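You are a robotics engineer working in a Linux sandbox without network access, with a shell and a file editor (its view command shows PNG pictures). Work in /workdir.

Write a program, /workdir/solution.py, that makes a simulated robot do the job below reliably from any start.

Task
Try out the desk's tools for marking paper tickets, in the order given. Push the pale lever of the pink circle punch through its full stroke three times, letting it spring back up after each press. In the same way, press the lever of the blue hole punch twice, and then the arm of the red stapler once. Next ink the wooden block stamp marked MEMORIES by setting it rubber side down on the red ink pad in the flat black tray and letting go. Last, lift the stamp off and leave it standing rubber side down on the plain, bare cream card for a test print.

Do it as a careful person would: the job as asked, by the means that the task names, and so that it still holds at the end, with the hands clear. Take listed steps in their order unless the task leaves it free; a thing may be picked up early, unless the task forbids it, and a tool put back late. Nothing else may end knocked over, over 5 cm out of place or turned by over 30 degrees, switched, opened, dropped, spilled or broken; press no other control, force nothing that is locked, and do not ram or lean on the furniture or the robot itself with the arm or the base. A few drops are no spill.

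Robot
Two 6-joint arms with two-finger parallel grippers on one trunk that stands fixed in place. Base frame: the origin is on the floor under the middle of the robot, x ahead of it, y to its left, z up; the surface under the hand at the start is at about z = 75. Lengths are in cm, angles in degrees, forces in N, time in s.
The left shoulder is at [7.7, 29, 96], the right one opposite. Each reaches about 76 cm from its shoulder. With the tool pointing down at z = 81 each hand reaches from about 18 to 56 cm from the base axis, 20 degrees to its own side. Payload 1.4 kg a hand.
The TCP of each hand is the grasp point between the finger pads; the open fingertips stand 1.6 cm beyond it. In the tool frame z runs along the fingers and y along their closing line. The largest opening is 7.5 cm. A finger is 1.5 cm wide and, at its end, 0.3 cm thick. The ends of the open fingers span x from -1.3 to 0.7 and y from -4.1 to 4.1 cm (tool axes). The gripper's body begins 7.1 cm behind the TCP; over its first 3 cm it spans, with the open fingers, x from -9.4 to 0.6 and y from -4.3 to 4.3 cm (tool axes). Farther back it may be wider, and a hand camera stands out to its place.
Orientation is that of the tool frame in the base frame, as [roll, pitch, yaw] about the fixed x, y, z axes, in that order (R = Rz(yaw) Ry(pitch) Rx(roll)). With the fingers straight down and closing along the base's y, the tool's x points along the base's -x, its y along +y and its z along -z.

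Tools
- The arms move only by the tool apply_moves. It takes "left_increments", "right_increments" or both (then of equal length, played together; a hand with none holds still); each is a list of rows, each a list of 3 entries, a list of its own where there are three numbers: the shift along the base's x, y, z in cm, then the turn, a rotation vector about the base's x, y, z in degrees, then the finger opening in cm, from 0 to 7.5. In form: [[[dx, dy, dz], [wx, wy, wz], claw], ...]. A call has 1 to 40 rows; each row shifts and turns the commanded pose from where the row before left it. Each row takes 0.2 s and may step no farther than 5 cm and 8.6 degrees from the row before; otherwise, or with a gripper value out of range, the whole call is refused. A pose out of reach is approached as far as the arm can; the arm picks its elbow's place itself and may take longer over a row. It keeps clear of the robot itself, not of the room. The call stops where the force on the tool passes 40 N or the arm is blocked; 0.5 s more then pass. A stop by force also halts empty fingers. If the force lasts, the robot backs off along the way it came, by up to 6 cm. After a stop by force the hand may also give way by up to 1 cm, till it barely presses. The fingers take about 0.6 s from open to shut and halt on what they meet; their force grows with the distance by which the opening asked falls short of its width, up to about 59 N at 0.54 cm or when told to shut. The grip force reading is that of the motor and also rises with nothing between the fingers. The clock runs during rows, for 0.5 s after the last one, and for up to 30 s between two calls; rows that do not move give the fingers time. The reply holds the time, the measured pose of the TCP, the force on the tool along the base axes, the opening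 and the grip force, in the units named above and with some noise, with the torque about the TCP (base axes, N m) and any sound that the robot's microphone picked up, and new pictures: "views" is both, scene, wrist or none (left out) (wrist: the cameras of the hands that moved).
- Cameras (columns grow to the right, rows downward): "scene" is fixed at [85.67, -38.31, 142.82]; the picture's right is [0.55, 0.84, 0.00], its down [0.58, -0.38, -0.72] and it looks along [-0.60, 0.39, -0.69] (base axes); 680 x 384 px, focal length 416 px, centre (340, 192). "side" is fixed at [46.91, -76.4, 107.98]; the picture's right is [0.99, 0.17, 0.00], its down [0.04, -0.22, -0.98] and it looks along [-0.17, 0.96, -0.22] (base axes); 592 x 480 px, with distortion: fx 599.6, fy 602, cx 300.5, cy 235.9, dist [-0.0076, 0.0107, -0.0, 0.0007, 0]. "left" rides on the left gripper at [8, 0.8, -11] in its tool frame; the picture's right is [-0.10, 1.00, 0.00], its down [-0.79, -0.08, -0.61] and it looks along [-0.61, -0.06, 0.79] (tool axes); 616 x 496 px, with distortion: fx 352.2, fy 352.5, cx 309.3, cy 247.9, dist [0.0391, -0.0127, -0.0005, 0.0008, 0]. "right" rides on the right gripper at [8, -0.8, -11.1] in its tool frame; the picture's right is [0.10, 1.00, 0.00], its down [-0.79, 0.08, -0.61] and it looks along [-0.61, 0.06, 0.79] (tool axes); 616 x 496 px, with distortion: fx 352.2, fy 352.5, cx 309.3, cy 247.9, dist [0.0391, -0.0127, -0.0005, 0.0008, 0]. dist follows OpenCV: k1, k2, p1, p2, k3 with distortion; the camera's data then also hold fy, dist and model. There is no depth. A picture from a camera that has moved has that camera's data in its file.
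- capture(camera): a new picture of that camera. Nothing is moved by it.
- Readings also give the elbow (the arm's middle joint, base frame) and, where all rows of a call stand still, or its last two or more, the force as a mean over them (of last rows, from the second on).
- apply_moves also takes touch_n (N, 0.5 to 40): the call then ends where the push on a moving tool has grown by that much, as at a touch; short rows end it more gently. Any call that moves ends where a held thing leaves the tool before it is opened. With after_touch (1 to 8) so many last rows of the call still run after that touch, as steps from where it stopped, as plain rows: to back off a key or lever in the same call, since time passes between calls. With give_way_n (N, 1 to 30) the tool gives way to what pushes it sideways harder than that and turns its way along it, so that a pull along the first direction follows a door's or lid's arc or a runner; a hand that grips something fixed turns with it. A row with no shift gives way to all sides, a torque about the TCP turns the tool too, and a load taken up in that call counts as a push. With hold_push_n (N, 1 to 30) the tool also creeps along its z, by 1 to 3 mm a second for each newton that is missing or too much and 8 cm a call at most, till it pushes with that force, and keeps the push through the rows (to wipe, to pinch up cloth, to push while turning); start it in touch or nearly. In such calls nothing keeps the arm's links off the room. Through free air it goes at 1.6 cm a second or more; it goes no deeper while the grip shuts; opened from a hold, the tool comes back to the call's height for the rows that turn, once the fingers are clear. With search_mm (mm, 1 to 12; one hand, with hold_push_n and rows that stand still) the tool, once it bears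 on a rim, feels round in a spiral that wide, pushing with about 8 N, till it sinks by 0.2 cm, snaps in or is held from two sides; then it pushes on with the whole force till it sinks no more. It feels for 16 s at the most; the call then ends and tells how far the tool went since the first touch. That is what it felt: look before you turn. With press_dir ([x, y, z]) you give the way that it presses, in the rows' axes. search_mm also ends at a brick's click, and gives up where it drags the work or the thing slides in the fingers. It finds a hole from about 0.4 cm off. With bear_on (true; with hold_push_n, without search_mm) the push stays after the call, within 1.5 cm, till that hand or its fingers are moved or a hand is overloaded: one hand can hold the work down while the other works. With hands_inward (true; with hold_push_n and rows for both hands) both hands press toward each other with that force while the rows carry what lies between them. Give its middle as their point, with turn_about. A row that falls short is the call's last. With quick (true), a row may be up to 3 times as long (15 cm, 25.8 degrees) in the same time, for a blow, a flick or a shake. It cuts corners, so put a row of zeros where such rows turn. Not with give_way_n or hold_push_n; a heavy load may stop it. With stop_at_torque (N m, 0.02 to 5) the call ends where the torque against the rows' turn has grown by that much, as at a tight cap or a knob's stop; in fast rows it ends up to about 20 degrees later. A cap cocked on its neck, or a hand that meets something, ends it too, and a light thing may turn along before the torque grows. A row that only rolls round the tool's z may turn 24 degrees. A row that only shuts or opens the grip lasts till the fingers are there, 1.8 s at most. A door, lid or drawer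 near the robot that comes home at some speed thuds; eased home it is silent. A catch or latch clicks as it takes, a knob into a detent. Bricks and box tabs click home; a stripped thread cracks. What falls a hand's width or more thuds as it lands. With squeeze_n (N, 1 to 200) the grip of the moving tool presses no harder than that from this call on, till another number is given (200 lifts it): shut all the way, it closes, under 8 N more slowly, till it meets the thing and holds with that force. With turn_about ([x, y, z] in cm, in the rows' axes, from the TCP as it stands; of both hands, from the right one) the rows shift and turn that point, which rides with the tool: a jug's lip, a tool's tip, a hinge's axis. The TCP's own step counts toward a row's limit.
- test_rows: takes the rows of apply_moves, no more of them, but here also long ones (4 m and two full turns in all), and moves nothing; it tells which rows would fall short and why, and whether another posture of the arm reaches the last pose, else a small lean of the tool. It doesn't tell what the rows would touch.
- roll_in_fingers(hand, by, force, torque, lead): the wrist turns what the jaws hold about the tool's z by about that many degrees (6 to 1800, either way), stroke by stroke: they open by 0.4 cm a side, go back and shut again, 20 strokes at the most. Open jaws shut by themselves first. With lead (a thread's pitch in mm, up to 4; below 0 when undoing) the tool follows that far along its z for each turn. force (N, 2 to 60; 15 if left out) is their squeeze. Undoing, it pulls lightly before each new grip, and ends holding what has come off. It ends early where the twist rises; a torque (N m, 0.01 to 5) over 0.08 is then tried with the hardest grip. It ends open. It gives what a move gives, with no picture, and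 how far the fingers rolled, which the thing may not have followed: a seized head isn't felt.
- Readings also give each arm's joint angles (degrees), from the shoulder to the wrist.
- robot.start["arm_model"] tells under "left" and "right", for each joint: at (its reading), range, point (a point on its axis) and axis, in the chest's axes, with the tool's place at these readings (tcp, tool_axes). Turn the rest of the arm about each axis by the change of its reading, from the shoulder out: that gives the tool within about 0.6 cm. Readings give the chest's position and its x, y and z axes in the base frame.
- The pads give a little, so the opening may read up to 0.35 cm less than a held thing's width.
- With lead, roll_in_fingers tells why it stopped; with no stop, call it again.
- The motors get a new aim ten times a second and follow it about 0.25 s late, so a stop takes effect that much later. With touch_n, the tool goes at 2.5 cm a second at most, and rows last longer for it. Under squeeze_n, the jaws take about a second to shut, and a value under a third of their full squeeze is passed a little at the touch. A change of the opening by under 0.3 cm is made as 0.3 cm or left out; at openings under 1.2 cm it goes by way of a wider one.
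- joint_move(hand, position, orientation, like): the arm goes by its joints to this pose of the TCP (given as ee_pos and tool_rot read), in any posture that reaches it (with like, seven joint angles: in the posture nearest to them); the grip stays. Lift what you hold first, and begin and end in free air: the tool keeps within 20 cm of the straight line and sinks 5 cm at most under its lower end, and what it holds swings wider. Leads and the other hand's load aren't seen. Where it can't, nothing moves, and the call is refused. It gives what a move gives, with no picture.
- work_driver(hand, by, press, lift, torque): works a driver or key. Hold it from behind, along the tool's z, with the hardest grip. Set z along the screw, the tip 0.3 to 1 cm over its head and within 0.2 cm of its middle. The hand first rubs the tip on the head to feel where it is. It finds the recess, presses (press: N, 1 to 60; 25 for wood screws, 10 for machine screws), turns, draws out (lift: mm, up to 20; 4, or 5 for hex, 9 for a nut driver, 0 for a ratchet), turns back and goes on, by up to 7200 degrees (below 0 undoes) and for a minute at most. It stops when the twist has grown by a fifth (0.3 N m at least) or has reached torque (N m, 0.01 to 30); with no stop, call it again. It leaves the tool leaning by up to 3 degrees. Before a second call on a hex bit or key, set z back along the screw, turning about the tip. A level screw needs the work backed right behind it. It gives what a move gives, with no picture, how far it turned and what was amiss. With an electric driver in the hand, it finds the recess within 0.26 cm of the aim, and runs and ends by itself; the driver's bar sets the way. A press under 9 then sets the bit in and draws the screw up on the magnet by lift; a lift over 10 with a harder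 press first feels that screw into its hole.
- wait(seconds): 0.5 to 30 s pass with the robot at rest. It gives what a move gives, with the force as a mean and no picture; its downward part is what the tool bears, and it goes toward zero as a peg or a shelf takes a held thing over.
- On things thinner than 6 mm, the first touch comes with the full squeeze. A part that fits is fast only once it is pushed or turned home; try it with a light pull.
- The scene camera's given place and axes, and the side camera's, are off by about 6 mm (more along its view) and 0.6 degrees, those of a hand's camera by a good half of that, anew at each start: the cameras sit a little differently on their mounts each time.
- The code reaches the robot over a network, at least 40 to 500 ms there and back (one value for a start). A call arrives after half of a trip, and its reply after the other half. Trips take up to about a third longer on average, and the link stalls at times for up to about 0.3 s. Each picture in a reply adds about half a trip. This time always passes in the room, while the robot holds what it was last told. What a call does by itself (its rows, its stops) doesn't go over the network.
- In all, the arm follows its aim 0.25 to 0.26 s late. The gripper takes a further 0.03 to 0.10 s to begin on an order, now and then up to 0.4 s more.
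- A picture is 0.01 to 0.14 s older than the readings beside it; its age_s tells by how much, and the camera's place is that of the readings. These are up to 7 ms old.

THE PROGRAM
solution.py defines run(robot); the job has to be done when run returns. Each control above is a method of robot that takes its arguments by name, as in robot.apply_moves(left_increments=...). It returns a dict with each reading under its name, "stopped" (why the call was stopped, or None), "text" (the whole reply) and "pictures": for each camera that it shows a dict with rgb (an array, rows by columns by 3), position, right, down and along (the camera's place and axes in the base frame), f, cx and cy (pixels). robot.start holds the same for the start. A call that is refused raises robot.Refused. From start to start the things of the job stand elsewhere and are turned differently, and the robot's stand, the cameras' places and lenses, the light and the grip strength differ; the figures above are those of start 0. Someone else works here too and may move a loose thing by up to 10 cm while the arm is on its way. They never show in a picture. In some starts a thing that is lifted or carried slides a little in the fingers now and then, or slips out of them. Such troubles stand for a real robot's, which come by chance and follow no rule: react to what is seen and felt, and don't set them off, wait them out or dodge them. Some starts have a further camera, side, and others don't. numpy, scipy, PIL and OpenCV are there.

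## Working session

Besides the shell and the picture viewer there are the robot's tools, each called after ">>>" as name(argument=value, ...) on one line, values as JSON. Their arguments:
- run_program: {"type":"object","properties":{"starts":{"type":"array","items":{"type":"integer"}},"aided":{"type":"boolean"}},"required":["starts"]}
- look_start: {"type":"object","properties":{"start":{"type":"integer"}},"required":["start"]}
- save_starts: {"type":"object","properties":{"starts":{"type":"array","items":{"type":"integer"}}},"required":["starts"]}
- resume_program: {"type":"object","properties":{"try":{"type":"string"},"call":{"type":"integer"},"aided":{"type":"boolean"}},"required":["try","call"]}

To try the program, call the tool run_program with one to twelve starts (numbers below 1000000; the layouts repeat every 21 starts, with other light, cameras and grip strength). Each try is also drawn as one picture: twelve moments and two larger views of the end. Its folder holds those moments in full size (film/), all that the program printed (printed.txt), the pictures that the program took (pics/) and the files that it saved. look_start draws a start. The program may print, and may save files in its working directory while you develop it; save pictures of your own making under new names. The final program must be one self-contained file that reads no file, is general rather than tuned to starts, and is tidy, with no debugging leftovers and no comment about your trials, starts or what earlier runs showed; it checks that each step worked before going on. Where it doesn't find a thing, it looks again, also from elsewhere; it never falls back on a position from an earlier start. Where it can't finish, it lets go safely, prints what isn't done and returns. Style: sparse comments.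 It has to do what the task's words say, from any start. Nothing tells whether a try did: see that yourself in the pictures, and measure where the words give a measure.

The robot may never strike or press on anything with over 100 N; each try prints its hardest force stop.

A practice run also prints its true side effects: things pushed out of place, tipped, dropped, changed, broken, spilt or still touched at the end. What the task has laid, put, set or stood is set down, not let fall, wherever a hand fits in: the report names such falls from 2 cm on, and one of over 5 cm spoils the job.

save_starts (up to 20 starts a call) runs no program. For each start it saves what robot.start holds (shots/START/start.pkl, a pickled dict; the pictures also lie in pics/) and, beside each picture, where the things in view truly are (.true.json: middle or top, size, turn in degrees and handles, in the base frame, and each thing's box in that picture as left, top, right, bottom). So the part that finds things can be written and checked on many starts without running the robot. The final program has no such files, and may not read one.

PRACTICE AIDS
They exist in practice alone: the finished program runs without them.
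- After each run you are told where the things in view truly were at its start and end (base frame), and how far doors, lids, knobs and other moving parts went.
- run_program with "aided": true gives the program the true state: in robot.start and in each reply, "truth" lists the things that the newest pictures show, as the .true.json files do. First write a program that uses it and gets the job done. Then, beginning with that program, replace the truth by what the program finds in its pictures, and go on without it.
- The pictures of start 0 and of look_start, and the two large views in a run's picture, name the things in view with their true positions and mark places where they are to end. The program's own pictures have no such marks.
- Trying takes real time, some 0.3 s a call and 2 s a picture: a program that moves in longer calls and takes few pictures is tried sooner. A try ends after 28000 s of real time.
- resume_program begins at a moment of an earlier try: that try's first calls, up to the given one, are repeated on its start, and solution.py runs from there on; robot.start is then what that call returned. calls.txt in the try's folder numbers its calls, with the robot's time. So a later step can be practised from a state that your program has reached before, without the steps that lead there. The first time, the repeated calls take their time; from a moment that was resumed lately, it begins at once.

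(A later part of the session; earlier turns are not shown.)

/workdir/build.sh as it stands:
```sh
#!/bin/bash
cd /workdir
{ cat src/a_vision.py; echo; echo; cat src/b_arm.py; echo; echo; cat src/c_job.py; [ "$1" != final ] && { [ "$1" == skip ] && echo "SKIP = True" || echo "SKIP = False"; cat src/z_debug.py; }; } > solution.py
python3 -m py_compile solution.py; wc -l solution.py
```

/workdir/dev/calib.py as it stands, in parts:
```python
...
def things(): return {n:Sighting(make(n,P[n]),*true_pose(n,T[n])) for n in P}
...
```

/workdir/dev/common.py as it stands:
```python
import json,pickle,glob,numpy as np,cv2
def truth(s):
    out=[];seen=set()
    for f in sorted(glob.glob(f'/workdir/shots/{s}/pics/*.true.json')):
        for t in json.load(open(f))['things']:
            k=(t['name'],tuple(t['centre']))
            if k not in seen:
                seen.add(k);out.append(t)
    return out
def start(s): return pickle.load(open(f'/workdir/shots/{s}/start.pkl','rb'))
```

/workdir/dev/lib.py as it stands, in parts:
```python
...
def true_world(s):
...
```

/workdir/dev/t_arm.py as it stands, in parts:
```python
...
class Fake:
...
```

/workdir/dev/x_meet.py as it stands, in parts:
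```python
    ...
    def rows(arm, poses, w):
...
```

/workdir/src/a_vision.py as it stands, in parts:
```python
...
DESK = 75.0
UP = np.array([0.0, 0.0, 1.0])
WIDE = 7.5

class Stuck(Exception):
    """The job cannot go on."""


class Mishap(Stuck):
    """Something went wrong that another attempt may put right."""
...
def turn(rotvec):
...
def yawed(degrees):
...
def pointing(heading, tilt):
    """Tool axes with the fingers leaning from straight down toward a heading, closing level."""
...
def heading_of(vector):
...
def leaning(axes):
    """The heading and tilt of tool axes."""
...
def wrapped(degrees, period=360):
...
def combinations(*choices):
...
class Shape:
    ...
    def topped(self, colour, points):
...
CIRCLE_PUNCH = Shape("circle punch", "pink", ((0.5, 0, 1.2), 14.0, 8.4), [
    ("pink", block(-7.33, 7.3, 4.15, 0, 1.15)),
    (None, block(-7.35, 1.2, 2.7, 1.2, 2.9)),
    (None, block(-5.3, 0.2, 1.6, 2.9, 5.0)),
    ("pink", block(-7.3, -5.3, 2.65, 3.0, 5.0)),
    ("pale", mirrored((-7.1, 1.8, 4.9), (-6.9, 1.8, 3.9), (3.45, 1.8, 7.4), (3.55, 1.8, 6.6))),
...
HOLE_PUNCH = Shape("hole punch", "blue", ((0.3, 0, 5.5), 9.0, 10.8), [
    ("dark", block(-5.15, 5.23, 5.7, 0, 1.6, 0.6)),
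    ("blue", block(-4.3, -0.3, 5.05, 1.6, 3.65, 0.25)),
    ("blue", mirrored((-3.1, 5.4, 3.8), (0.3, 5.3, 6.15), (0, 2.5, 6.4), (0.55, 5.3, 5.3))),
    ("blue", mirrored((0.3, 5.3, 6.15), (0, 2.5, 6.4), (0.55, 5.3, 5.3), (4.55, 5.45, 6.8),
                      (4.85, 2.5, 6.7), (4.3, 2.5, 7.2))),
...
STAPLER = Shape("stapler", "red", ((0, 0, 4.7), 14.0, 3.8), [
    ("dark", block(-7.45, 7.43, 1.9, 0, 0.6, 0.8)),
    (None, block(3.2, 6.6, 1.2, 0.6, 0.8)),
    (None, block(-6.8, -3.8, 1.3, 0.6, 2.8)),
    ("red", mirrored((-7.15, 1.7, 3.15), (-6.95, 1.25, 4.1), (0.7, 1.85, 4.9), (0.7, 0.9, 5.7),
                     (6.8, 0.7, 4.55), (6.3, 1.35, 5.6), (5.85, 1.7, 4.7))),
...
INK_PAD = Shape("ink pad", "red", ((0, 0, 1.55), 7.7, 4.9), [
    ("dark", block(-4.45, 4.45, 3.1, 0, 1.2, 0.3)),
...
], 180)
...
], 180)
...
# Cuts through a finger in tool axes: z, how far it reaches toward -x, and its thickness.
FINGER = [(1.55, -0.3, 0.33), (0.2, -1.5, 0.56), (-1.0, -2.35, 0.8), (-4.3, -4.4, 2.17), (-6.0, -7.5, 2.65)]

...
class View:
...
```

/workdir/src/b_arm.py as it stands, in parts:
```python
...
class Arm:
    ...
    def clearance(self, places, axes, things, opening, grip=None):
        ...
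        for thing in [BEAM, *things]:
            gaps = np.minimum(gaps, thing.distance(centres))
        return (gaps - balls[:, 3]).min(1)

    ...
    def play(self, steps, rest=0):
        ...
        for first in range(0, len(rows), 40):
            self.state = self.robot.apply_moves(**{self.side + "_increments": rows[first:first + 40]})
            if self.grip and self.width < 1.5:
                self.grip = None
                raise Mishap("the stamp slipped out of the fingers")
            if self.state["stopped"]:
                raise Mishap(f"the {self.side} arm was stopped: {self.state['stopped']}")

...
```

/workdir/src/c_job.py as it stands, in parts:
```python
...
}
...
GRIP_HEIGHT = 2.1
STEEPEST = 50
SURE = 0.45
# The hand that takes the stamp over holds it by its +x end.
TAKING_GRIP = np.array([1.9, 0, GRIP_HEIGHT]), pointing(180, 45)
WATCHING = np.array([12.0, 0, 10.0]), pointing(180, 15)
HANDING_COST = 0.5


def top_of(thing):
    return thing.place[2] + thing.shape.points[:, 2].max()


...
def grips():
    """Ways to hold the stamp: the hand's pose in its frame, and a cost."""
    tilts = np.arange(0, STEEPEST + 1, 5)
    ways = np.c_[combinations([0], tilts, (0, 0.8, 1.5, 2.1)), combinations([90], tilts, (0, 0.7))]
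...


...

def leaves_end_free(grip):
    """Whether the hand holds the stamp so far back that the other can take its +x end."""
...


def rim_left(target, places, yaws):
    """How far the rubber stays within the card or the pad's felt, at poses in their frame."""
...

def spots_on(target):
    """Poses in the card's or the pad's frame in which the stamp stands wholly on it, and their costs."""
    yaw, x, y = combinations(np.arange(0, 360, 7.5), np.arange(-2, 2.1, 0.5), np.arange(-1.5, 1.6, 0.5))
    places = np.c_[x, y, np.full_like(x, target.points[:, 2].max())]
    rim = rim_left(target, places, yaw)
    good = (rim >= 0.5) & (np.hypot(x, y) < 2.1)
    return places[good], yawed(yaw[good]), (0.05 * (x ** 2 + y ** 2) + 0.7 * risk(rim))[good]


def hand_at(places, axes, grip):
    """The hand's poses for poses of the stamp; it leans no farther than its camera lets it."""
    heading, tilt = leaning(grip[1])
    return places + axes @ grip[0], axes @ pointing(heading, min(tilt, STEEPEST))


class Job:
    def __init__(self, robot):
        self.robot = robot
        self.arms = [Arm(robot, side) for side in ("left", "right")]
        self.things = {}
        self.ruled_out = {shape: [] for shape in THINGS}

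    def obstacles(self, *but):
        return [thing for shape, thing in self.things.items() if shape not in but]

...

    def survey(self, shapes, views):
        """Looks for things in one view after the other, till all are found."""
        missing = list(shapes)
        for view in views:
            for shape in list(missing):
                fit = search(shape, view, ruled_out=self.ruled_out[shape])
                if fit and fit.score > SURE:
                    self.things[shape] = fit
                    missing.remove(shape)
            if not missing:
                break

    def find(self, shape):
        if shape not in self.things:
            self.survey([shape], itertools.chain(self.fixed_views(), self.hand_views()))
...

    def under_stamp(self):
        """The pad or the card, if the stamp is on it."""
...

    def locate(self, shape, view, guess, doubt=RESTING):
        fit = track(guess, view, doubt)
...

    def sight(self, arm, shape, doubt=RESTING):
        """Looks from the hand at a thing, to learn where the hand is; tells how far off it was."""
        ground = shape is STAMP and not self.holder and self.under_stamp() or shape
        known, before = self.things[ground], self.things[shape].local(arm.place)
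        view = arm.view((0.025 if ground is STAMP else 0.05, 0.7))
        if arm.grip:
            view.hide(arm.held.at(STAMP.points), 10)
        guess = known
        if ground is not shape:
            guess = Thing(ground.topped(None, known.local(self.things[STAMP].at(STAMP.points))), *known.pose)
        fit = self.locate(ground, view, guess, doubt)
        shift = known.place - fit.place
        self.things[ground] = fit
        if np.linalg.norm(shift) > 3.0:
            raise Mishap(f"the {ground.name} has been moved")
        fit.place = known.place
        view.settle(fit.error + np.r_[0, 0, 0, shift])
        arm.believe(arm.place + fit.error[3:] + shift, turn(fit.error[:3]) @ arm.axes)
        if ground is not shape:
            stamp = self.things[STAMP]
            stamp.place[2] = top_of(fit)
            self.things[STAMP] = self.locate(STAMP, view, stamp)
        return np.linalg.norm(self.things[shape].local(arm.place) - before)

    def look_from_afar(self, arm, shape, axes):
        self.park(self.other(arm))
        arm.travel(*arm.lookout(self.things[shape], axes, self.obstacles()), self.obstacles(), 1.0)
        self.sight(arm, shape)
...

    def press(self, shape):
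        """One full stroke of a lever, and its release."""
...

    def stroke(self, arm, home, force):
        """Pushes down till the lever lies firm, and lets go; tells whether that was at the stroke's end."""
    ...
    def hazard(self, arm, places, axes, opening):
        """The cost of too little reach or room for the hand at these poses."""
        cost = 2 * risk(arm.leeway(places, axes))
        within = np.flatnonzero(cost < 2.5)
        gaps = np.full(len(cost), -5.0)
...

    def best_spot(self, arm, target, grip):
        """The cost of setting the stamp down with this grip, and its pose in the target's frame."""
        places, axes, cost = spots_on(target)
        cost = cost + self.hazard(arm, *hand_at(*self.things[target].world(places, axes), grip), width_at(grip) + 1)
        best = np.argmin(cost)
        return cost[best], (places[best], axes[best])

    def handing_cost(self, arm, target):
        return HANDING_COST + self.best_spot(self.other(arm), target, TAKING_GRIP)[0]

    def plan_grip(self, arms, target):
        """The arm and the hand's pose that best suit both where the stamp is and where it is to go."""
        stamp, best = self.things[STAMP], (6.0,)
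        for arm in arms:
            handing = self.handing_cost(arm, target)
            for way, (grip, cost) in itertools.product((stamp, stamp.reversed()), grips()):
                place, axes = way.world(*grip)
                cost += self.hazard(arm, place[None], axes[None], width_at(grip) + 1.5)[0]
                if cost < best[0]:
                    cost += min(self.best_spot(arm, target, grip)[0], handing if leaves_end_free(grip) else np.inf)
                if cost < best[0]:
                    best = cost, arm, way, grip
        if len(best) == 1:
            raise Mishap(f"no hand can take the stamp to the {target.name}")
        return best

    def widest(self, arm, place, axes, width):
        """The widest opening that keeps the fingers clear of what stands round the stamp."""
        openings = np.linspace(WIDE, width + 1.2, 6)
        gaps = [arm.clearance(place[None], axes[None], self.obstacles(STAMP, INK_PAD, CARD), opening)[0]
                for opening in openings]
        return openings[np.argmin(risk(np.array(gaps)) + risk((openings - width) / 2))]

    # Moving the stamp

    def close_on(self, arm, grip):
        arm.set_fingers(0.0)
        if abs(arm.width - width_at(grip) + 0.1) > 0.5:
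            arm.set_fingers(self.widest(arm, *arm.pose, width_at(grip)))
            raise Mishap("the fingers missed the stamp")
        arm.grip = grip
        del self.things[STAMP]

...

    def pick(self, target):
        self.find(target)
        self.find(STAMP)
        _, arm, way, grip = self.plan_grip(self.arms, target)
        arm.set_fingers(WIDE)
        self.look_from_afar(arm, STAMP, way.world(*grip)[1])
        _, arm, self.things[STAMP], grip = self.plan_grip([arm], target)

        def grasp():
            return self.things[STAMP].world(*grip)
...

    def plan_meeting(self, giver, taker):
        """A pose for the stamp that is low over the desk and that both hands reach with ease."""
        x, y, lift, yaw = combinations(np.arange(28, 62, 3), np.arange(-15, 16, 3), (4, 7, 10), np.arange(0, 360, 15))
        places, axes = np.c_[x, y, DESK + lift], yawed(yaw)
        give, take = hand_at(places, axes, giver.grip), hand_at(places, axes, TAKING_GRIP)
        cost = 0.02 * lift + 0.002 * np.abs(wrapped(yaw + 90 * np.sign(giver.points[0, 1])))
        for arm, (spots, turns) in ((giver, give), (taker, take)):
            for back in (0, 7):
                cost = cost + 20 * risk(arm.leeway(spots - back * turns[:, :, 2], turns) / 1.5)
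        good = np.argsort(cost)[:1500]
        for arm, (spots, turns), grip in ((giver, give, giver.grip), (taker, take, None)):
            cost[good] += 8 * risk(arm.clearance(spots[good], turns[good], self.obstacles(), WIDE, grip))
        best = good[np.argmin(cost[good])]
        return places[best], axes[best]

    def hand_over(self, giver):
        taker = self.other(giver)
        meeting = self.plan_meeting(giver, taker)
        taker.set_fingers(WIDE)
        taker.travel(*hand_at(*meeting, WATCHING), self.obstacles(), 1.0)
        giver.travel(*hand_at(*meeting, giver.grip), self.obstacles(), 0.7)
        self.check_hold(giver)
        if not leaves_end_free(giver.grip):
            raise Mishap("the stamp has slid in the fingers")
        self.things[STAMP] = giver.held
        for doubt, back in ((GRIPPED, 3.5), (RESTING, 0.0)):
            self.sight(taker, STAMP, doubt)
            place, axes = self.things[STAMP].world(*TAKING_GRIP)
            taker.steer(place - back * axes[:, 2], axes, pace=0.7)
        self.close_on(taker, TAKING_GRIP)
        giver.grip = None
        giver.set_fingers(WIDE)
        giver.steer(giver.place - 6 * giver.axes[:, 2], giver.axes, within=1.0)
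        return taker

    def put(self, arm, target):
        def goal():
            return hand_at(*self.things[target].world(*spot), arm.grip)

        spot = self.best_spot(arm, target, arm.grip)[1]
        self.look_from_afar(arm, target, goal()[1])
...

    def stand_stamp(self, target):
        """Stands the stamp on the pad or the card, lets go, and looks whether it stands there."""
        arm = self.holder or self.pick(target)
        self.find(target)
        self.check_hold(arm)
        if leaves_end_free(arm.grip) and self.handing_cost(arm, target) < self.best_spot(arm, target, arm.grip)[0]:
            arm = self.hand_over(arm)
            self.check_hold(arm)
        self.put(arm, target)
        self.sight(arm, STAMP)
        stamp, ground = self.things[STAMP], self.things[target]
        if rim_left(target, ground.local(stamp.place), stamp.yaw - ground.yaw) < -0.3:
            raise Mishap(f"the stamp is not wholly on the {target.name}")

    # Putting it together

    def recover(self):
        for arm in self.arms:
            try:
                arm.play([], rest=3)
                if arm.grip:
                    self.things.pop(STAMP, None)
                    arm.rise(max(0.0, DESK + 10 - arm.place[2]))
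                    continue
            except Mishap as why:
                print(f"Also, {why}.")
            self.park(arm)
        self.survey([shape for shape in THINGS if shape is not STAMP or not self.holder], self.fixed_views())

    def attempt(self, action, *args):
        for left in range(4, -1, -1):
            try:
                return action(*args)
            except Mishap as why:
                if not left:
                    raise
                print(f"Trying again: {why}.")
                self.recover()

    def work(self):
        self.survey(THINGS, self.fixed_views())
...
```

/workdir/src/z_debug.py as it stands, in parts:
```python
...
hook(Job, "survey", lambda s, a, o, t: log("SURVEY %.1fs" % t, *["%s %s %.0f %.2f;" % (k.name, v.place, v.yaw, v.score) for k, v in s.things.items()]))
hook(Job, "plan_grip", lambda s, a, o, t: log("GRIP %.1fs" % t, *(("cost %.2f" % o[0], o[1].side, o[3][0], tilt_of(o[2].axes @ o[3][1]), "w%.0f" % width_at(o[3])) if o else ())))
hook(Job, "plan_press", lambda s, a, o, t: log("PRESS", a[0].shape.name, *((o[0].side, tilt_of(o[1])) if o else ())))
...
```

```bash
cd /workdir && python3 - <<'E'
p='src/c_job.py'; s=open(p).read()
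def sub(a,b,start=None):
    global s
    assert a in s, a
    s=s.replace(a,b,1)
def between(a,b,new):
    global s
    i=s.index(a); j=s.index(b,i) if b else len(s)
    s=s[:i]+new+s[j:]
between("STEEPEST = 50","def top_of",'''STEEPEST = 50
SURE = 0.45
HANDING_COST = 0.4
# Where the other hand waits, in the stamp's frame, before it takes the stamp over.
WATCHING = np.array([12.0, 0, 10.0]), pointing(180, 15)


''')
sub("tilts = np.arange(0, STEEPEST + 1, 5)","tilts = np.arange(0, 56, 5)")
between("def leaves_end_free","def rim_left",'''def taking_grip(grip):
    """How the other hand can take the stamp's +x end and stay clear of this grip, or None."""
    corners = np.array([(far, 0, z) for z, far, _ in (FINGER[0], FINGER[-1])])
    for tilt in range(45, 72, 2):
        place, axes = np.array([2.2, 0, GRIP_HEIGHT]), pointing(180, tilt)
        gaps = place[0] + corners @ axes[0] - grip[0][0] - corners @ grip[1][0]
        if width_at(grip) < 4 and (gaps > [0.6, 1.7]).all():
            return place, axes
    return None


''')
between("def spots_on","class Job",'''def spots_on(target):
    """Places and yaws in the card's or the pad's frame at which the stamp stands wholly on it, and their costs."""
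    yaw, x, y = combinations(np.arange(0, 360, 7.5), np.arange(-1, 1.1, 0.5), np.arange(-1, 1.1, 0.5))
    places = np.c_[x, y, np.full_like(x, target.points[:, 2].max())]
    rim = rim_left(target, places, yaw)
    good = rim >= 0.35
    return places[good], yaw[good], (0.08 * (x ** 2 + y ** 2) + 0.7 * risk(rim))[good]


def hand_at(places, axes, grip, steepest=STEEPEST):
    """The hand's poses for poses of the stamp; where the hand may lean no farther, the stamp tilts."""
    heading, tilt = leaning(grip[1])
    hand = pointing(heading, min(tilt, steepest))
    points = (STAMP.points - grip[0]) @ grip[1] @ hand.T
    return places - axes @ np.r_[points.mean(0)[:2], points[:, 2].min()], axes @ hand


''')
sub('''        self.ruled_out = {shape: [] for shape in THINGS}
''','''        self.ruled_out = {shape: [] for shape in THINGS}
        self.spots = {target: spots_on(target) for target in (INK_PAD, CARD)}
        self.strokes = dict.fromkeys(LEVERS, 0)
''')
between("    def survey(","    def find(",'''    def survey(self, shapes, views):
        """Looks for things in one view after the other, till all are found."""
        for view in views:
            for shape in shapes:
                fit = shape not in self.things and search(shape, view, ruled_out=self.ruled_out[shape])
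                if shape is STAMP and fit and INK_PAD in self.things:
                    raised = search(shape, view, top_of(self.things[INK_PAD]), self.ruled_out[shape])
                    fit = raised if raised and self.under(raised) is INK_PAD else fit
                if fit and fit.score > SURE:
                    self.things[shape] = fit
            if set(shapes) <= set(self.things):
                break

''')
between("    def under_stamp(","    def locate(",'''    def under(self, stamp):
        """The pad or the card, if the stamp is on it."""
        for shape in {INK_PAD, CARD} & set(self.things):
            ground = self.things[shape]
            if abs(stamp.place[2] - top_of(ground)) < 0.5 and rim_left(shape, ground.local(stamp.place), 0) > -1.5:
                return shape
        return None

''')
between("    def sight(","    def look_from_afar(",'''    def sight(self, arm, shape, doubt=RESTING):
        """Looks from the hand at a thing, to learn where the hand is; tells how far off it was."""
        thing = self.things[shape]
        ground = shape is STAMP and self.under(thing) or shape
        known, before = self.things[ground], thing.local(arm.place)
        view = arm.view((0.025 if ground is STAMP else 0.05, 0.7))
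        if arm.grip:
            view.hide(arm.held.at(STAMP.points), 10)
        guess = known
        if ground is not shape:
            guess = Thing(ground.topped(None, known.local(thing.at(STAMP.points))), *known.pose)
        fit = self.things[ground] = self.locate(ground, view, guess, doubt)
        # A small misfit is put down to the arm, a large one to the thing.
        shift = known.place - fit.place
        if np.linalg.norm((arm.off_place + fit.error[3:] + shift)[:2]) > 2.7:
            shift[:2] = 0
        fit.place += shift
        view.settle(fit.error + np.r_[0, 0, 0, shift])
        arm.believe(arm.place + fit.error[3:] + shift, turn(fit.error[:3]) @ arm.axes)
        if ground is not shape:
            self.things[STAMP] = self.locate(STAMP, view, Thing(STAMP, *fit.world(*known.own(*thing.pose))))
        change = np.linalg.norm(self.things[shape].local(arm.place) - before)
        if doubt is RESTING and np.linalg.norm(self.things[shape].place - thing.place) > 3:
            raise Mishap(f"the {shape.name} has been moved")
        return change

''')
between("    def press(self, shape):","    def stroke(",'''    def press(self, shape, times):
        """Works a lever through its full stroke, letting it spring back each time."""
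        spot, stroke, force = LEVERS[shape]
        arm, axes = self.plan_press(self.find(shape))

        def touch():
            return self.things[shape].at(spot) - FINGERTIP * axes[:, 2], axes

        arm.set_fingers(0.0)
        self.look_from_afar(arm, shape, axes)
        while self.strokes[shape] < times:
            self.close_in(arm, shape, touch)
            arm.steer(*arm.raised(*touch(), 1.2), within=0.2, slack=0.5)
            if not self.stroke(arm, touch()[0][2] - stroke, force):
                raise Mishap(f"the {shape.name} did not go through its stroke")
            self.strokes[shape] += 1
            arm.steer(*arm.raised(*touch(), 3.5), within=0.8)

''')
sub("cost = 2 * risk(arm.leeway(places, axes))","cost = 4 * risk(arm.leeway(places, axes))")
sub("within = np.flatnonzero(cost < 2.5)","within = np.flatnonzero(cost < 5)")
between("    def best_spot(","    def widest(",'''    def best_spot(self, arm, target, grip):
        """The cost of setting the stamp down with this grip, and its pose in the target's frame."""
        places, yaws, cost = self.spots[target]
        poses = hand_at(*self.things[target].world(places, yawed(yaws)), grip)
        cost = cost + self.hazard(arm, *poses, width_at(grip) + 1)
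        best = np.argmin(cost)
        return cost[best] + 0.04 * max(0, leaning(grip[1])[1] - STEEPEST), (places[best], yawed(yaws[best]))

    def handing_cost(self, arm, target, grip):
        taking = taking_grip(grip)
        return HANDING_COST + self.best_spot(self.other(arm), target, taking)[0] if taking else np.inf

    def plan_grip(self, arms, stamp, target):
        """The cost, arm, stamp's frame and grip that best suit where the stamp is and where it is to go."""
        best = 8.0, None, None, None
        for arm, (grip, cost) in itertools.product(arms, grips()):
            ways = stamp, stamp.reversed()
            places, axes = map(np.array, zip(*(way.world(*grip) for way in ways)))
            hazards = self.hazard(arm, places, axes, width_at(grip) + 1.5)
            cost += hazards.min()
            if cost < best[0]:
                cost += min(self.best_spot(arm, target, grip)[0], self.handing_cost(arm, target, grip))
            if cost < best[0]:
                best = cost, arm, ways[np.argmin(hazards)], grip
        return best

    def choose_grip(self, arms, target):
        _, arm, way, grip = self.plan_grip(arms, self.things[STAMP], target)
        if not arm:
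            raise Mishap(f"no hand can take the stamp to the {target.name}")
        self.things[STAMP] = way
        return arm, grip

    def look_ahead(self):
        """Makes those spots on the pad dear from which it is hard to get the stamp to the card."""
        self.find(CARD)
        pad = self.find(INK_PAD)
        places, yaws, cost = spots_on(INK_PAD)
        for yaw in np.unique(yaws % 180):
            stamp = Thing(STAMP, *pad.world(places[0] * UP, yawed(yaw)))
            cost[yaws % 180 == yaw] += min(self.plan_grip(self.arms, stamp, CARD)[0], 2.5)
        self.spots[INK_PAD] = places, yaws, cost - cost.min()

''')
between("    def pick(self","        def grasp():",'''    def pick(self, target):
        self.find(STAMP)
        arm, grip = self.choose_grip(self.arms, target)
        arm.set_fingers(WIDE)
        self.look_from_afar(arm, STAMP, self.things[STAMP].world(*grip)[1])
        arm, grip = self.choose_grip([arm], target)

''')
between("    def plan_meeting(","    def put(",'''    def plan_meeting(self, giver, taker):
        """A pose for the stamp that is low over the desk and that both hands reach with ease."""
        x, y, lift, yaw = combinations(np.arange(28, 62, 3), np.arange(-15, 16, 3), (4, 7, 10), np.arange(0, 360, 15))
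        places, axes = np.c_[x, y, DESK + lift], yawed(yaw)
        hands = [(arm, *hand_at(places, axes, grip, 90))
                 for arm, grip in ((giver, giver.grip), (taker, taking_grip(giver.grip)), (taker, WATCHING))]
        cost = 0.02 * lift + 0.002 * np.abs(wrapped(yaw + 90 * np.sign(giver.points[0, 1])))
        for (arm, spots, turns), back in itertools.product(hands, (0, 5)):
            cost = cost + 20 * risk(arm.leeway(spots - back * turns[:, :, 2], turns) / 1.5)
        good = np.argsort(cost)[:1500]
        for arm, spots, turns in hands:
            cost[good] += 20 * risk(arm.clearance(spots[good], turns[good], self.obstacles(), WIDE, arm.grip))
        best = good[np.argmin(cost[good])]
        return places[best], axes[best]

    def hand_over(self, giver):
        taker = self.other(giver)
        meeting = self.plan_meeting(giver, taker)
        taker.set_fingers(WIDE)
        taker.travel(*hand_at(*meeting, WATCHING), self.obstacles(), 1.0)
        giver.travel(*hand_at(*meeting, giver.grip, 90), self.obstacles(), 0.7)
        try:
            self.take(taker, giver)
            giver.grip = None
            giver.set_fingers(WIDE)
        finally:
            self.things.pop(STAMP, None)
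            empty = self.other(self.holder or giver)
            empty.steer(empty.place - 6 * empty.axes[:, 2], empty.axes, within=1.0)
        return taker

    def take(self, taker, giver):
        """Shuts the free hand on the end of the stamp that the other holds out."""
        self.check_hold(giver)
        self.things[STAMP] = giver.held
        self.sight(taker, STAMP, GRIPPED)
        pitch = self.things[STAMP].axes[2, 0] - giver.held.axes[2, 0]
        grip = taking_grip((giver.grip[0], turn([0, pitch, 0]) @ giver.grip[1]))
        if not grip:
            raise Mishap("the stamp has slid in the fingers")
        place, axes = self.things[STAMP].world(*grip)
        taker.steer(place - 3.5 * axes[:, 2], axes, within=0.4)
        self.sight(taker, STAMP, FIXED)
        taker.steer(*self.things[STAMP].world(*grip), pace=0.7)
        self.close_on(taker, grip)

''')
between("    def stand_stamp(",None,'''    def stand_stamp(self, target):
        """Stands the stamp on the pad or the card, lets go, and looks whether it stands there."""
        ground = self.find(target)
        if target is INK_PAD:
            self.look_ahead()
        arm = self.holder or self.pick(target)
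        self.check_hold(arm)
        if self.handing_cost(arm, target, arm.grip) < self.best_spot(arm, target, arm.grip)[0]:
            arm = self.hand_over(arm)
            self.check_hold(arm)
        self.put(arm, target)
        self.sight(arm, STAMP)
        stamp, ground = self.things[STAMP], self.things[target]
        if rim_left(target, ground.local(stamp.place), stamp.yaw - ground.yaw) < -0.4:
            raise Mishap(f"the stamp is not wholly on the {target.name}")

    def put_aside(self, arm):
        """Stands the stamp on a free part of the desk."""
        x, y, yaw = combinations(np.arange(28, 40, 2), np.arange(-30, 31, 3), np.arange(0, 360, 15))
        places, axes = hand_at(np.c_[x, y, 0 * x + DESK], yawed(yaw), arm.grip)
        room = np.minimum(arm.leeway(places, axes), arm.clearance(places, axes, self.obstacles(), WIDE, arm.grip))
        best = np.argmax(room)
        self.park(self.other(arm))
        arm.travel(*arm.raised(places[best], axes[best], 2.0), self.obstacles(), 0.7)
        self.set_down(arm, places[best, 2])
        self.let_go(arm, DESK)

    # Putting it together

    def draw_back(self):
        """Lifts both hands clear, and parks those that are empty."""
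        for arm in self.arms:
            try:
                if arm.place[2] < DESK + 10:
                    arm.rise(4.0)
                if not arm.grip:
                    self.park(arm)
            except Mishap as why:
                print(f"Also, {why}.")

    def attempt(self, action, *args):
        for _ in range(6):
            try:
                return action(*args)
            except Mishap as why:
                print(f"Trying again: {why}.")
                self.draw_back()
        return action(*args)

    def work(self):
        steps = [
            ("three strokes of the circle punch", self.press, CIRCLE_PUNCH, 3),
            ("two strokes of the hole punch", self.press, HOLE_PUNCH, 2),
            ("one stroke of the stapler", self.press, STAPLER, 1),
            ("inking the stamp", self.stand_stamp, INK_PAD),
            ("standing the stamp on the card", self.stand_stamp, CARD),
        ]
        try:
            self.survey(THINGS, itertools.chain(self.fixed_views(), self.hand_views()))
            while steps:
                self.attempt(*steps[0][1:])
                steps.pop(0)
        except Mishap as why:
            print(f"Stopped: {why}. Not done: {', '.join(step[0] for step in steps)}.")
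        try:
            if self.holder:
                self.put_aside(self.holder)
        except Mishap as why:
            print(f"The stamp could not be put down: {why}.")
        self.draw_back()


def run(robot):
    Job(robot).work()
''')
sub('''        ground = self.find(target)
        if target''','''        self.find(target)
        if target''')
sub('''        arm.grip = grip
        del self.things[STAMP]''','''        arm.grip = grip
        self.things.pop(STAMP)''')
open(p,'w').write(s)

p='src/a_vision.py'; s=open(p).read()
sub('''class Stuck(Exception):
    """The job cannot go on."""


class Mishap(Stuck):''','class Mishap(Exception):')
sub("(-4.3, -4.4, 2.17), (-6.0, -7.5, 2.65)]","(-4.3, -4.4, 2.17), (-5.8, -9.5, 2.65)]")
open(p,'w').write(s)

p='src/b_arm.py'; s=open(p).read()
sub("gaps = np.minimum(gaps, thing.distance(centres))","gaps = np.minimum(gaps, thing.distance(centres) - 0.5)")
sub('''            self.state = self.robot.apply_moves(**{self.side + "_increments": rows[first:first + 40]})
''','''            try:
                self.state = self.robot.apply_moves(**{self.side + "_increments": rows[first:first + 40]})
            except self.robot.Refused as why:
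                raise Mishap(f"a move was refused: {why}") from why
''')
open(p,'w').write(s)
p='src/z_debug.py'; s=open(p).read()
sub('hook(Job, "plan_grip", lambda s, a, o, t: log("GRIP %.1fs" % t, *(("cost %.2f" % o[0], o[1].side, o[3][0], tilt_of(o[2].axes @ o[3][1]), "w%.0f" % width_at(o[3])) if o else ())))',
 'hook(Job, "choose_grip", lambda s, a, o, t: log("GRIP %.1fs" % t, *((o[0].side, o[1][0], tilt_of(s.things[STAMP].axes @ o[1][1]), "w%.0f" % width_at(o[1]), "direct %.2f handing %.2f" % (s.best_spot(o[0], a[1], o[1])[0], s.handing_cost(o[0], a[1], o[1]))) if o else ())))\nhook(Job, "look_ahead", lambda s, a, o, t: log("AHEAD %.1fs" % t))\nhook(Job, "close_on", lambda s, a, o, t: log("CLOSE", a[0].side, held_text(a[1]), "F", a[0].state[a[0].side + "_wrist_force"], "w", a[0].width))')
open(p,'w').write(s)
E
./build.sh final; cat dev/t_plan.py
```

```text
1223 solution.py
from lib import *
from t_arm import Fake
import time
def tilt_of(axes): return "h %4.0f t %2.0f" % (wrapped(leaning(axes)[0]),leaning(axes)[1])
def one(s):
    j=Job(Fake(s));j.things=true_world(s);out=[]
    for tg in (INK_PAD,CARD):
        c,a,way,grip=j.plan_grip(j.arms,tg);p,ax=way.world(*grip);w=width_at(grip)
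        ob=j.obstacles(STAMP,INK_PAD,CARD)
        txt='%.2f %s w%.0f back %.1f %s cl %.1f lee %.1f'%(c,a.side[0],w,np.hypot(*grip[0][:2]),tilt_of(ax),a.clearance(p[None],ax[None],ob,w+1.5)[0],a.leeway(p,ax))
        m,spot=j.best_spot(a,tg,grip)
        if leaves_end_free(grip) and j.handing_cost(a,tg)<m:
            a.grip=grip;del j.things[STAMP];mp,ma=j.plan_meeting(a,j.other(a));a.grip=None
            txt+=' MEET %s %.0f'%(mp,heading_of(ma[:,0]));a=j.other(a);grip=TAKING_GRIP;m,spot=j.best_spot(a,tg,grip)
        new=Thing(STAMP,*j.things[tg].world(*spot));j.things[STAMP]=new;p2,ax2=hand_at(*new.pose,grip)
        if tg is CARD or c>0.6: out.append(txt+' -> %s cl %.1f lee %.1f %s'%(tilt_of(ax2),a.clearance(p2[None],ax2[None],ob,w+1)[0],a.leeway(p2,ax2),spot[0][:2]))
    return '%2d '%s+'\n   '.join(out)
if __name__=='__main__':
    from multiprocessing import Pool
    print('\n'.join(Pool(2).map(one,[0,2,3,5,6,9,12,15,17,20])))
```

```bash
cd /workdir && cat > dev/t_plan.py <<'E'
from lib import *
from t_arm import Fake
import time,sys
def tilt_of(axes): return "h%4.0f t%2.0f" % (wrapped(leaning(axes)[0]),leaning(axes)[1])
def one(s):
    j=Job(Fake(s));j.things=true_world(s);out=[];t=time.process_time();j.look_ahead();t=time.process_time()-t
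    for tg in (INK_PAD,CARD):
        c,a,way,grip=j.plan_grip(j.arms,j.things[STAMP],tg);p,ax=way.world(*grip);w=width_at(grip)
        ob=j.obstacles(STAMP,INK_PAD,CARD)
        txt='%.2f %s w%.0f b%.1f %s cl%.1f le%.1f'%(c,a.side[0],w,np.hypot(*grip[0][:2]),tilt_of(ax),a.clearance(p[None],ax[None],ob,w+1.5)[0],a.leeway(p,ax))
        m,spot=j.best_spot(a,tg,grip)
        if j.handing_cost(a,tg,grip)<m:
            a.grip=grip;del j.things[STAMP];mp,ma=j.plan_meeting(a,j.other(a));a.grip=None
            a=j.other(a);grip=taking_grip(grip);m,spot=j.best_spot(a,tg,grip);txt+=' MEET %.0f %.0f %.0f %.0f T%.0f'%(*mp,heading_of(ma[:,0]),leaning(grip[1])[1])
        new=Thing(STAMP,*j.things[tg].world(*spot));j.things[STAMP]=new;p2,ax2=hand_at(*new.pose,grip)
        if tg is CARD or c>0.6: out.append(txt+' > %s cl%.1f le%.1f %.1f'%(tilt_of(ax2),a.clearance(p2[None],ax2[None],ob,w+1)[0],a.leeway(p2,ax2),np.hypot(*spot[0][:2])))
    return '%2d %.0fs '%(s,t)+'\n      '.join(out)
if __name__=='__main__':
    from multiprocessing import Pool
    print('\n'.join(Pool(2).map(one,[int(x) for x in sys.argv[1:]] or range(21))))
E
cd dev && OMP_NUM_THREADS=1 python3 t_plan.py
```

```text
 0 5s 1.08 r w3 b0.8 h  43 t55 cl1.3 le2.2 > h  82 t50 cl2.0 le5.5 0.0
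 1 5s 0.65 l w6 b0.0 h -25 t-0 cl1.4 le4.1 > h  68 t-0 cl6.8 le8.1 0.0
      0.23 l w3 b0.0 h -22 t30 cl4.2 le6.6 > h -35 t30 cl2.4 le3.7 0.5
 2 2s 1.60 l w3 b1.5 h -84 t40 cl5.9 le2.1 MEET 28 12 82 -90 T67 > h  82 t50 cl3.1 le4.2 0.0
 3 3s 0.74 l w3 b2.1 h -51 t50 cl3.5 le7.4 > h -62 t50 cl1.9 le2.9 1.0
 4 3s 0.41 l w3 b0.8 h  -2 t45 cl1.8 le4.9 > h -48 t45 cl3.2 le5.5 0.0
 5 3s 0.85 r w3 b2.1 h  58 t50 cl3.5 le2.3 > h  68 t50 cl1.8 le4.3 0.5
 6 3s 1.15 l w3 b2.1 h  91 t55 cl2.1 le4.3 MEET 31 0 79 -90 T49 > h  68 t49 cl1.6 le3.7 0.0
 7 4s 0.40 l w3 b0.0 h  48 t45 cl3.3 le6.8 > h -58 t45 cl1.9 le3.5 0.7
 8 3s 0.16 l w3 b0.0 h  35 t45 cl5.0 le7.2 > h -65 t45 cl3.0 le4.0 0.0
 9 3s 0.62 l w3 b1.5 h   7 t50 cl3.3 le6.3 > h -47 t50 cl1.7 le2.4 0.5
10 3s 0.29 l w3 b0.0 h  37 t40 cl2.5 le8.9 > h -54 t40 cl2.3 le3.8 0.0
11 2s 0.14 l w3 b0.0 h -70 t40 cl5.7 le5.4 > h -20 t40 cl3.3 le4.3 0.0
12 2s 2.07 l w6 b0.7 h  -8 t15 cl0.3 le6.7 > h -64 t15 cl6.9 le6.7 0.0
      0.98 l w6 b0.0 h -64 t50 cl3.4 le2.9 > h -29 t50 cl1.8 le2.4 1.1
13 2s 0.16 l w3 b0.0 h -79 t40 cl5.9 le3.1 > h -49 t40 cl4.3 le4.1 0.0
14 5s 0.53 l w3 b1.5 h -11 t50 cl3.2 le4.5 > h -82 t50 cl1.9 le2.9 0.5
15 3s 1.45 l w3 b1.5 h -74 t50 cl3.1 le6.4 MEET 34 3 79 -90 T57 > h  71 t50 cl2.0 le2.6 1.0
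16 2s 0.16 l w3 b0.0 h  12 t40 cl3.8 le7.8 > h -56 t40 cl3.5 le3.9 0.0
17 4s 0.94 l w3 b2.1 h -74 t50 cl3.4 le4.0 > h -71 t50 cl1.6 le2.2 0.0
18 5s 0.31 r w3 b0.0 h  34 t45 cl2.6 le3.2 > h  72 t45 cl3.1 le4.0 0.0
19 6s 0.54 l w3 b0.0 h -15 t50 cl3.3 le3.8 > h -65 t50 cl1.7 le3.6 0.5
20 2s 1.03 l w3 b2.1 h  20 t50 cl3.4 le4.8 > h -26 t50 cl1.8 le1.8 1.1
```

```bash
cd /workdir && sed -i 's/good = rim >= 0.35/good = rim >= 0.3/' src/c_job.py && ./build.sh final >/dev/null && (cd dev && OMP_NUM_THREADS=1 python3 t_plan.py 2 0) && ./build.sh skip
```

```text
 2 3s 1.07 l w3 b2.1 h  59 t55 cl2.1 le6.3 MEET 31 9 79 -90 T49 > h  82 t49 cl2.0 le4.2 0.0
 0 8s 1.08 r w3 b0.8 h  43 t55 cl1.3 le2.2 > h  82 t50 cl2.0 le5.5 0.0
1301 solution.py
```

>>> run_program(starts=[23,6,15,5])

```text
start 23: the program ran to its end; ended at 132 s after 102 calls; force stops 0; side effects: stamp memories is still touched; stamp memories does not stay where it was left; picture: runs/014_start23/film.png
truly, at the start (base frame, cm): punch lever middle [44.5, -5.0, 80.8], turned to -14.0 degrees (shut -14.0, open 0.0); hole punch lever middle [43.0, -22.0, 80.8], turned to -0.0 degrees (shut 0.0, open 16.0); stapler arm middle [42.0, 9.9, 79.1], turned to -0.0 degrees (shut 0.0, open 9.0); rubber stamp middle [27.1, 27.2, 76.2], turned -20.0 degrees; red ink pad middle [46.9, 34.2, 75.8], turned 81.0 degrees; card middle [58.3, -17.5, 75.0], turned 112.0 degrees; stapler middle [42.0, 10.0, 76.6], turned -90.0 degrees; punch ram middle [44.0, -5.0, 78.8], slid to 1.22 (shut -0.1, open 1.4); card strip middle [41.2, -7.0, 76.2], turned -90.0 degrees; circle punch middle [42.8, -5.0, 77.5], turned -90.0 degrees; hole punch middle [44.0, -22.0, 76.9], turned -90.0 degrees; card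 strip middle [58.0, -36.5, 75.0], turned -93.0 degrees; self-adhesive button middle [62.1, 27.5, 75.4], turned -70.0 degrees
truly, at the end (base frame, cm): punch lever middle [44.5, -5.0, 80.8], turned to -14.0 degrees (shut -14.0, open 0.0); hole punch lever middle [43.0, -22.0, 80.8], turned to -0.0 degrees (shut 0.0, open 16.0); stapler arm middle [42.0, 9.9, 79.1], turned to -0.0 degrees (shut 0.0, open 9.0); rubber stamp middle [26.8, -32.8, 85.1], turned -76.0 degrees; red ink pad middle [45.4, 35.0, 75.8], turned 78.0 degrees; card middle [58.3, -17.5, 75.0], turned 112.0 degrees; hole punch middle [44.0, -22.0, 76.9], turned -90.0 degrees; card strip middle [41.2, -7.0, 76.2], turned -90.0 degrees; punch ram middle [44.0, -5.0, 78.8], slid to 1.22 (shut -0.1, open 1.4); circle punch middle [42.8, -5.0, 77.5], turned -90.0 degrees; card strip middle [58.0, -36.5, 75.0], turned -93.0 degrees; self-adhesive button middle [67.5, -23.5, 75.3], turned -15.0 degrees; self-adhesive button middle [66.5, -18.5, 75.3], turned -40.0 degrees; stapler middle [42.0, 10.0, 76.6], turned -90.0 degrees
truly, parts that move: punch lever turns from -14 (shut) to 0 (open) degrees: -14 at the start, -14 to -14 on the way, -14 at the end; hole punch lever turns from 0 (shut) to 16 (open) degrees: -0 at the start, -0 to -0 on the way, -0 at the end; stapler arm turns from 0 (shut) to 9 (open) degrees: -0 at the start, -0 to -0 on the way, -0 at the end; punch ram slides from -1 (shut) to 14 (open) mm: 12.2 at the start, 12.2 to 12.2 on the way, 12.2 at the end
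Trying again: there is no room for the hand at the card.
Trying again: there is no room for the hand at the card.
Trying again: there is no room for the hand at the card.
Trying again: there is no room for the hand at the card.
Trying again: there is no room for the hand at the card.
Trying again: there is no room for the hand at the card.
Stopped: there is no room for the hand at the card. Not done: standing the stamp on the card.
The stamp could not be put down: the left hand did not get to where it was sent.

start 6: the program ran to its end; ended at 134 s after 80 calls; force stops 0; side effects: none; picture: runs/014_start6/film.png
truly, at the start (base frame, cm): punch lever middle [49.5, 0.0, 80.8], turned to -14.0 degrees (shut -14.0, open 0.0); hole punch lever middle [48.0, -17.0, 80.8], turned to -0.0 degrees (shut 0.0, open 16.0); stapler arm middle [47.0, 14.8, 79.1], turned to -0.0 degrees (shut 0.0, open 9.0); rubber stamp middle [30.4, 39.0, 76.2], turned -56.0 degrees; red ink pad middle [49.5, 43.0, 75.8], turned -89.0 degrees; card middle [62.9, -6.1, 75.0], turned 83.0 degrees; stapler middle [47.0, 15.0, 76.6], turned -90.0 degrees; punch ram middle [49.0, 0.0, 78.8], slid to 1.22 (shut -0.1, open 1.4); hole punch middle [49.0, -17.0, 76.9], turned -90.0 degrees; card strip middle [46.2, -2.0, 76.2], turned -90.0 degrees; circle punch middle [47.9, 0.0, 77.5], turned -90.0 degrees; card strip middle [63.0, -31.5, 75.0], turned -93.0 degrees
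truly, at the end (base frame, cm): punch lever middle [49.5, 0.0, 80.8], turned to -14.0 degrees (shut -14.0, open 0.0); hole punch lever middle [48.0, -17.0, 80.8], turned to -0.0 degrees (shut 0.0, open 16.0); stapler arm middle [47.0, 14.8, 79.1], turned to -0.0 degrees (shut 0.0, open 9.0); rubber stamp middle [63.1, -6.0, 76.3], turned -44.0 degrees; red ink pad middle [49.6, 43.0, 75.8], turned -89.0 degrees; card middle [63.2, -6.3, 75.0], turned 83.0 degrees; hole punch middle [49.0, -17.0, 76.9], turned -90.0 degrees; stapler middle [47.0, 15.0, 76.6], turned -90.0 degrees; card strip middle [63.0, -31.5, 75.0], turned -93.0 degrees; card strip middle [46.2, -2.0, 76.2], turned -90.0 degrees; punch ram middle [49.0, 0.0, 78.8], slid to 1.22 (shut -0.1, open 1.4); self-adhesive button middle [67.1, 32.5, 75.4], turned -70.0 degrees
truly, parts that move: punch lever turns from -14 (shut) to 0 (open) degrees: -14 at the start, -14 to -14 on the way, -14 at the end; hole punch lever turns from 0 (shut) to 16 (open) degrees: -0 at the start, -0 to -0 on the way, -0 at the end; stapler arm turns from 0 (shut) to 9 (open) degrees: -0 at the start, -0 to -0 on the way, -0 at the end; punch ram slides from -1 (shut) to 14 (open) mm: 12.2 at the start, 12.2 to 12.2 on the way, 12.2 at the end

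start 15: the program ran to its end; ended at 126 s after 84 calls; force stops 0; side effects: none; picture: runs/014_start15/film.png
truly, at the start (base frame, cm): punch lever middle [49.5, -10.0, 80.8], turned to -14.0 degrees (shut -14.0, open 0.0); hole punch lever middle [48.0, -27.0, 80.8], turned to -0.0 degrees (shut 0.0, open 16.0); stapler arm middle [47.0, 4.9, 79.1], turned to -0.0 degrees (shut 0.0, open 9.0); rubber stamp middle [36.4, 33.3, 76.2], turned -25.0 degrees; red ink pad middle [51.7, 25.6, 75.8], turned -74.0 degrees; card middle [62.7, -9.3, 75.0], turned 176.0 degrees; stapler middle [47.0, 5.0, 76.6], turned -90.0 degrees; hole punch middle [49.0, -27.0, 76.9], turned -90.0 degrees; punch ram middle [49.0, -10.0, 78.8], slid to 1.22 (shut -0.1, open 1.4); card strip middle [46.2, -12.0, 76.2], turned -90.0 degrees; circle punch middle [47.9, -10.0, 77.5], turned -90.0 degrees; card strip middle [63.0, -41.5, 75.0], turned -93.0 degrees; self-adhesive button middle [67.1, 22.5, 75.4], turned -70.0 degrees
truly, at the end (base frame, cm): punch lever middle [49.5, -10.0, 80.8], turned to -14.0 degrees (shut -14.0, open 0.0); hole punch lever middle [48.0, -27.0, 80.8], turned to -0.0 degrees (shut 0.0, open 16.0); stapler arm middle [47.0, 4.9, 79.1], turned to -0.0 degrees (shut 0.0, open 9.0); rubber stamp middle [62.1, -8.5, 76.3], turned -58.0 degrees; red ink pad middle [50.9, 25.4, 75.8], turned -74.0 degrees; card middle [63.3, -9.7, 75.0], turned 176.0 degrees; hole punch middle [49.0, -27.0, 76.9], turned -90.0 degrees; card strip middle [46.2, -12.0, 76.2], turned -90.0 degrees; punch ram middle [49.0, -10.0, 78.8], slid to 1.22 (shut -0.1, open 1.4); circle punch middle [47.9, -10.0, 77.5], turned -90.0 degrees; card strip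 middle [63.0, -41.5, 75.0], turned -93.0 degrees; stapler middle [47.0, 5.0, 76.6], turned -90.0 degrees
truly, parts that move: punch lever turns from -14 (shut) to 0 (open) degrees: -14 at the start, -14 to -14 on the way, -14 at the end; hole punch lever turns from 0 (shut) to 16 (open) degrees: -0 at the start, -0 to -0 on the way, -0 at the end; stapler arm turns from 0 (shut) to 9 (open) degrees: -0 at the start, -0 to -0 on the way, -0 at the end; punch ram slides from -1 (shut) to 14 (open) mm: 12.2 at the start, 12.2 to 12.2 on the way, 12.2 at the end

start 5: the program ran to its end; ended at 201 s after 96 calls; force stops 0; side effects: none; picture: runs/014_start5/film.png
truly, at the start (base frame, cm): punch lever middle [49.5, -5.0, 80.8], turned to -14.0 degrees (shut -14.0, open 0.0); hole punch lever middle [48.0, -22.0, 80.8], turned to -0.0 degrees (shut 0.0, open 16.0); stapler arm middle [47.0, 9.8, 79.1], turned to -0.0 degrees (shut 0.0, open 9.0); rubber stamp middle [31.3, 30.9, 76.2], turned 3.0 degrees; red ink pad middle [41.7, 29.0, 75.8], turned -122.0 degrees; card middle [62.9, -10.9, 75.0], turned 113.0 degrees; card strip middle [46.2, -7.0, 76.2], turned -90.0 degrees; punch ram middle [49.0, -5.0, 78.8], slid to 1.22 (shut -0.1, open 1.4); circle punch middle [47.8, -5.0, 77.5], turned -90.0 degrees; hole punch middle [49.0, -22.0, 76.9], turned -90.0 degrees; stapler middle [47.0, 10.0, 76.6], turned -90.0 degrees; self-adhesive button middle [67.1, 27.5, 75.4], turned -70.0 degrees; short piece of twine middle [69.1, 28.7, 75.3]
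truly, at the end (base frame, cm): punch lever middle [49.5, -5.0, 80.8], turned to -14.0 degrees (shut -14.0, open 0.0); hole punch lever middle [48.0, -22.0, 80.8], turned to -0.0 degrees (shut 0.0, open 16.0); stapler arm middle [47.0, 9.8, 79.1], turned to -0.0 degrees (shut 0.0, open 9.0); rubber stamp middle [63.6, -11.6, 76.3], turned 67.0 degrees; red ink pad middle [41.6, 28.9, 75.8], turned -123.0 degrees; card middle [63.2, -10.6, 75.0], turned 113.0 degrees; hole punch middle [49.0, -22.0, 76.9], turned -90.0 degrees; card strip middle [46.2, -7.0, 76.2], turned -90.0 degrees; punch ram middle [49.0, -5.0, 78.8], slid to 1.22 (shut -0.1, open 1.4); stapler middle [47.0, 10.0, 76.6], turned -90.0 degrees; circle punch middle [47.8, -5.0, 77.5], turned -90.0 degrees; card strip middle [63.0, -36.5, 75.0], turned -93.0 degrees
truly, parts that move: punch lever turns from -14 (shut) to 0 (open) degrees: -14 at the start, -14 to -14 on the way, -14 at the end; hole punch lever turns from 0 (shut) to 16 (open) degrees: -0 at the start, -0 to -0 on the way, -0 at the end; stapler arm turns from 0 (shut) to 9 (open) degrees: -0 at the start, -0 to -0 on the way, -0 at the end; punch ram slides from -1 (shut) to 14 (open) mm: 12.2 at the start, 12.2 to 12.2 on the way, 12.2 at the end
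Trying again: the stamp has been moved.
```

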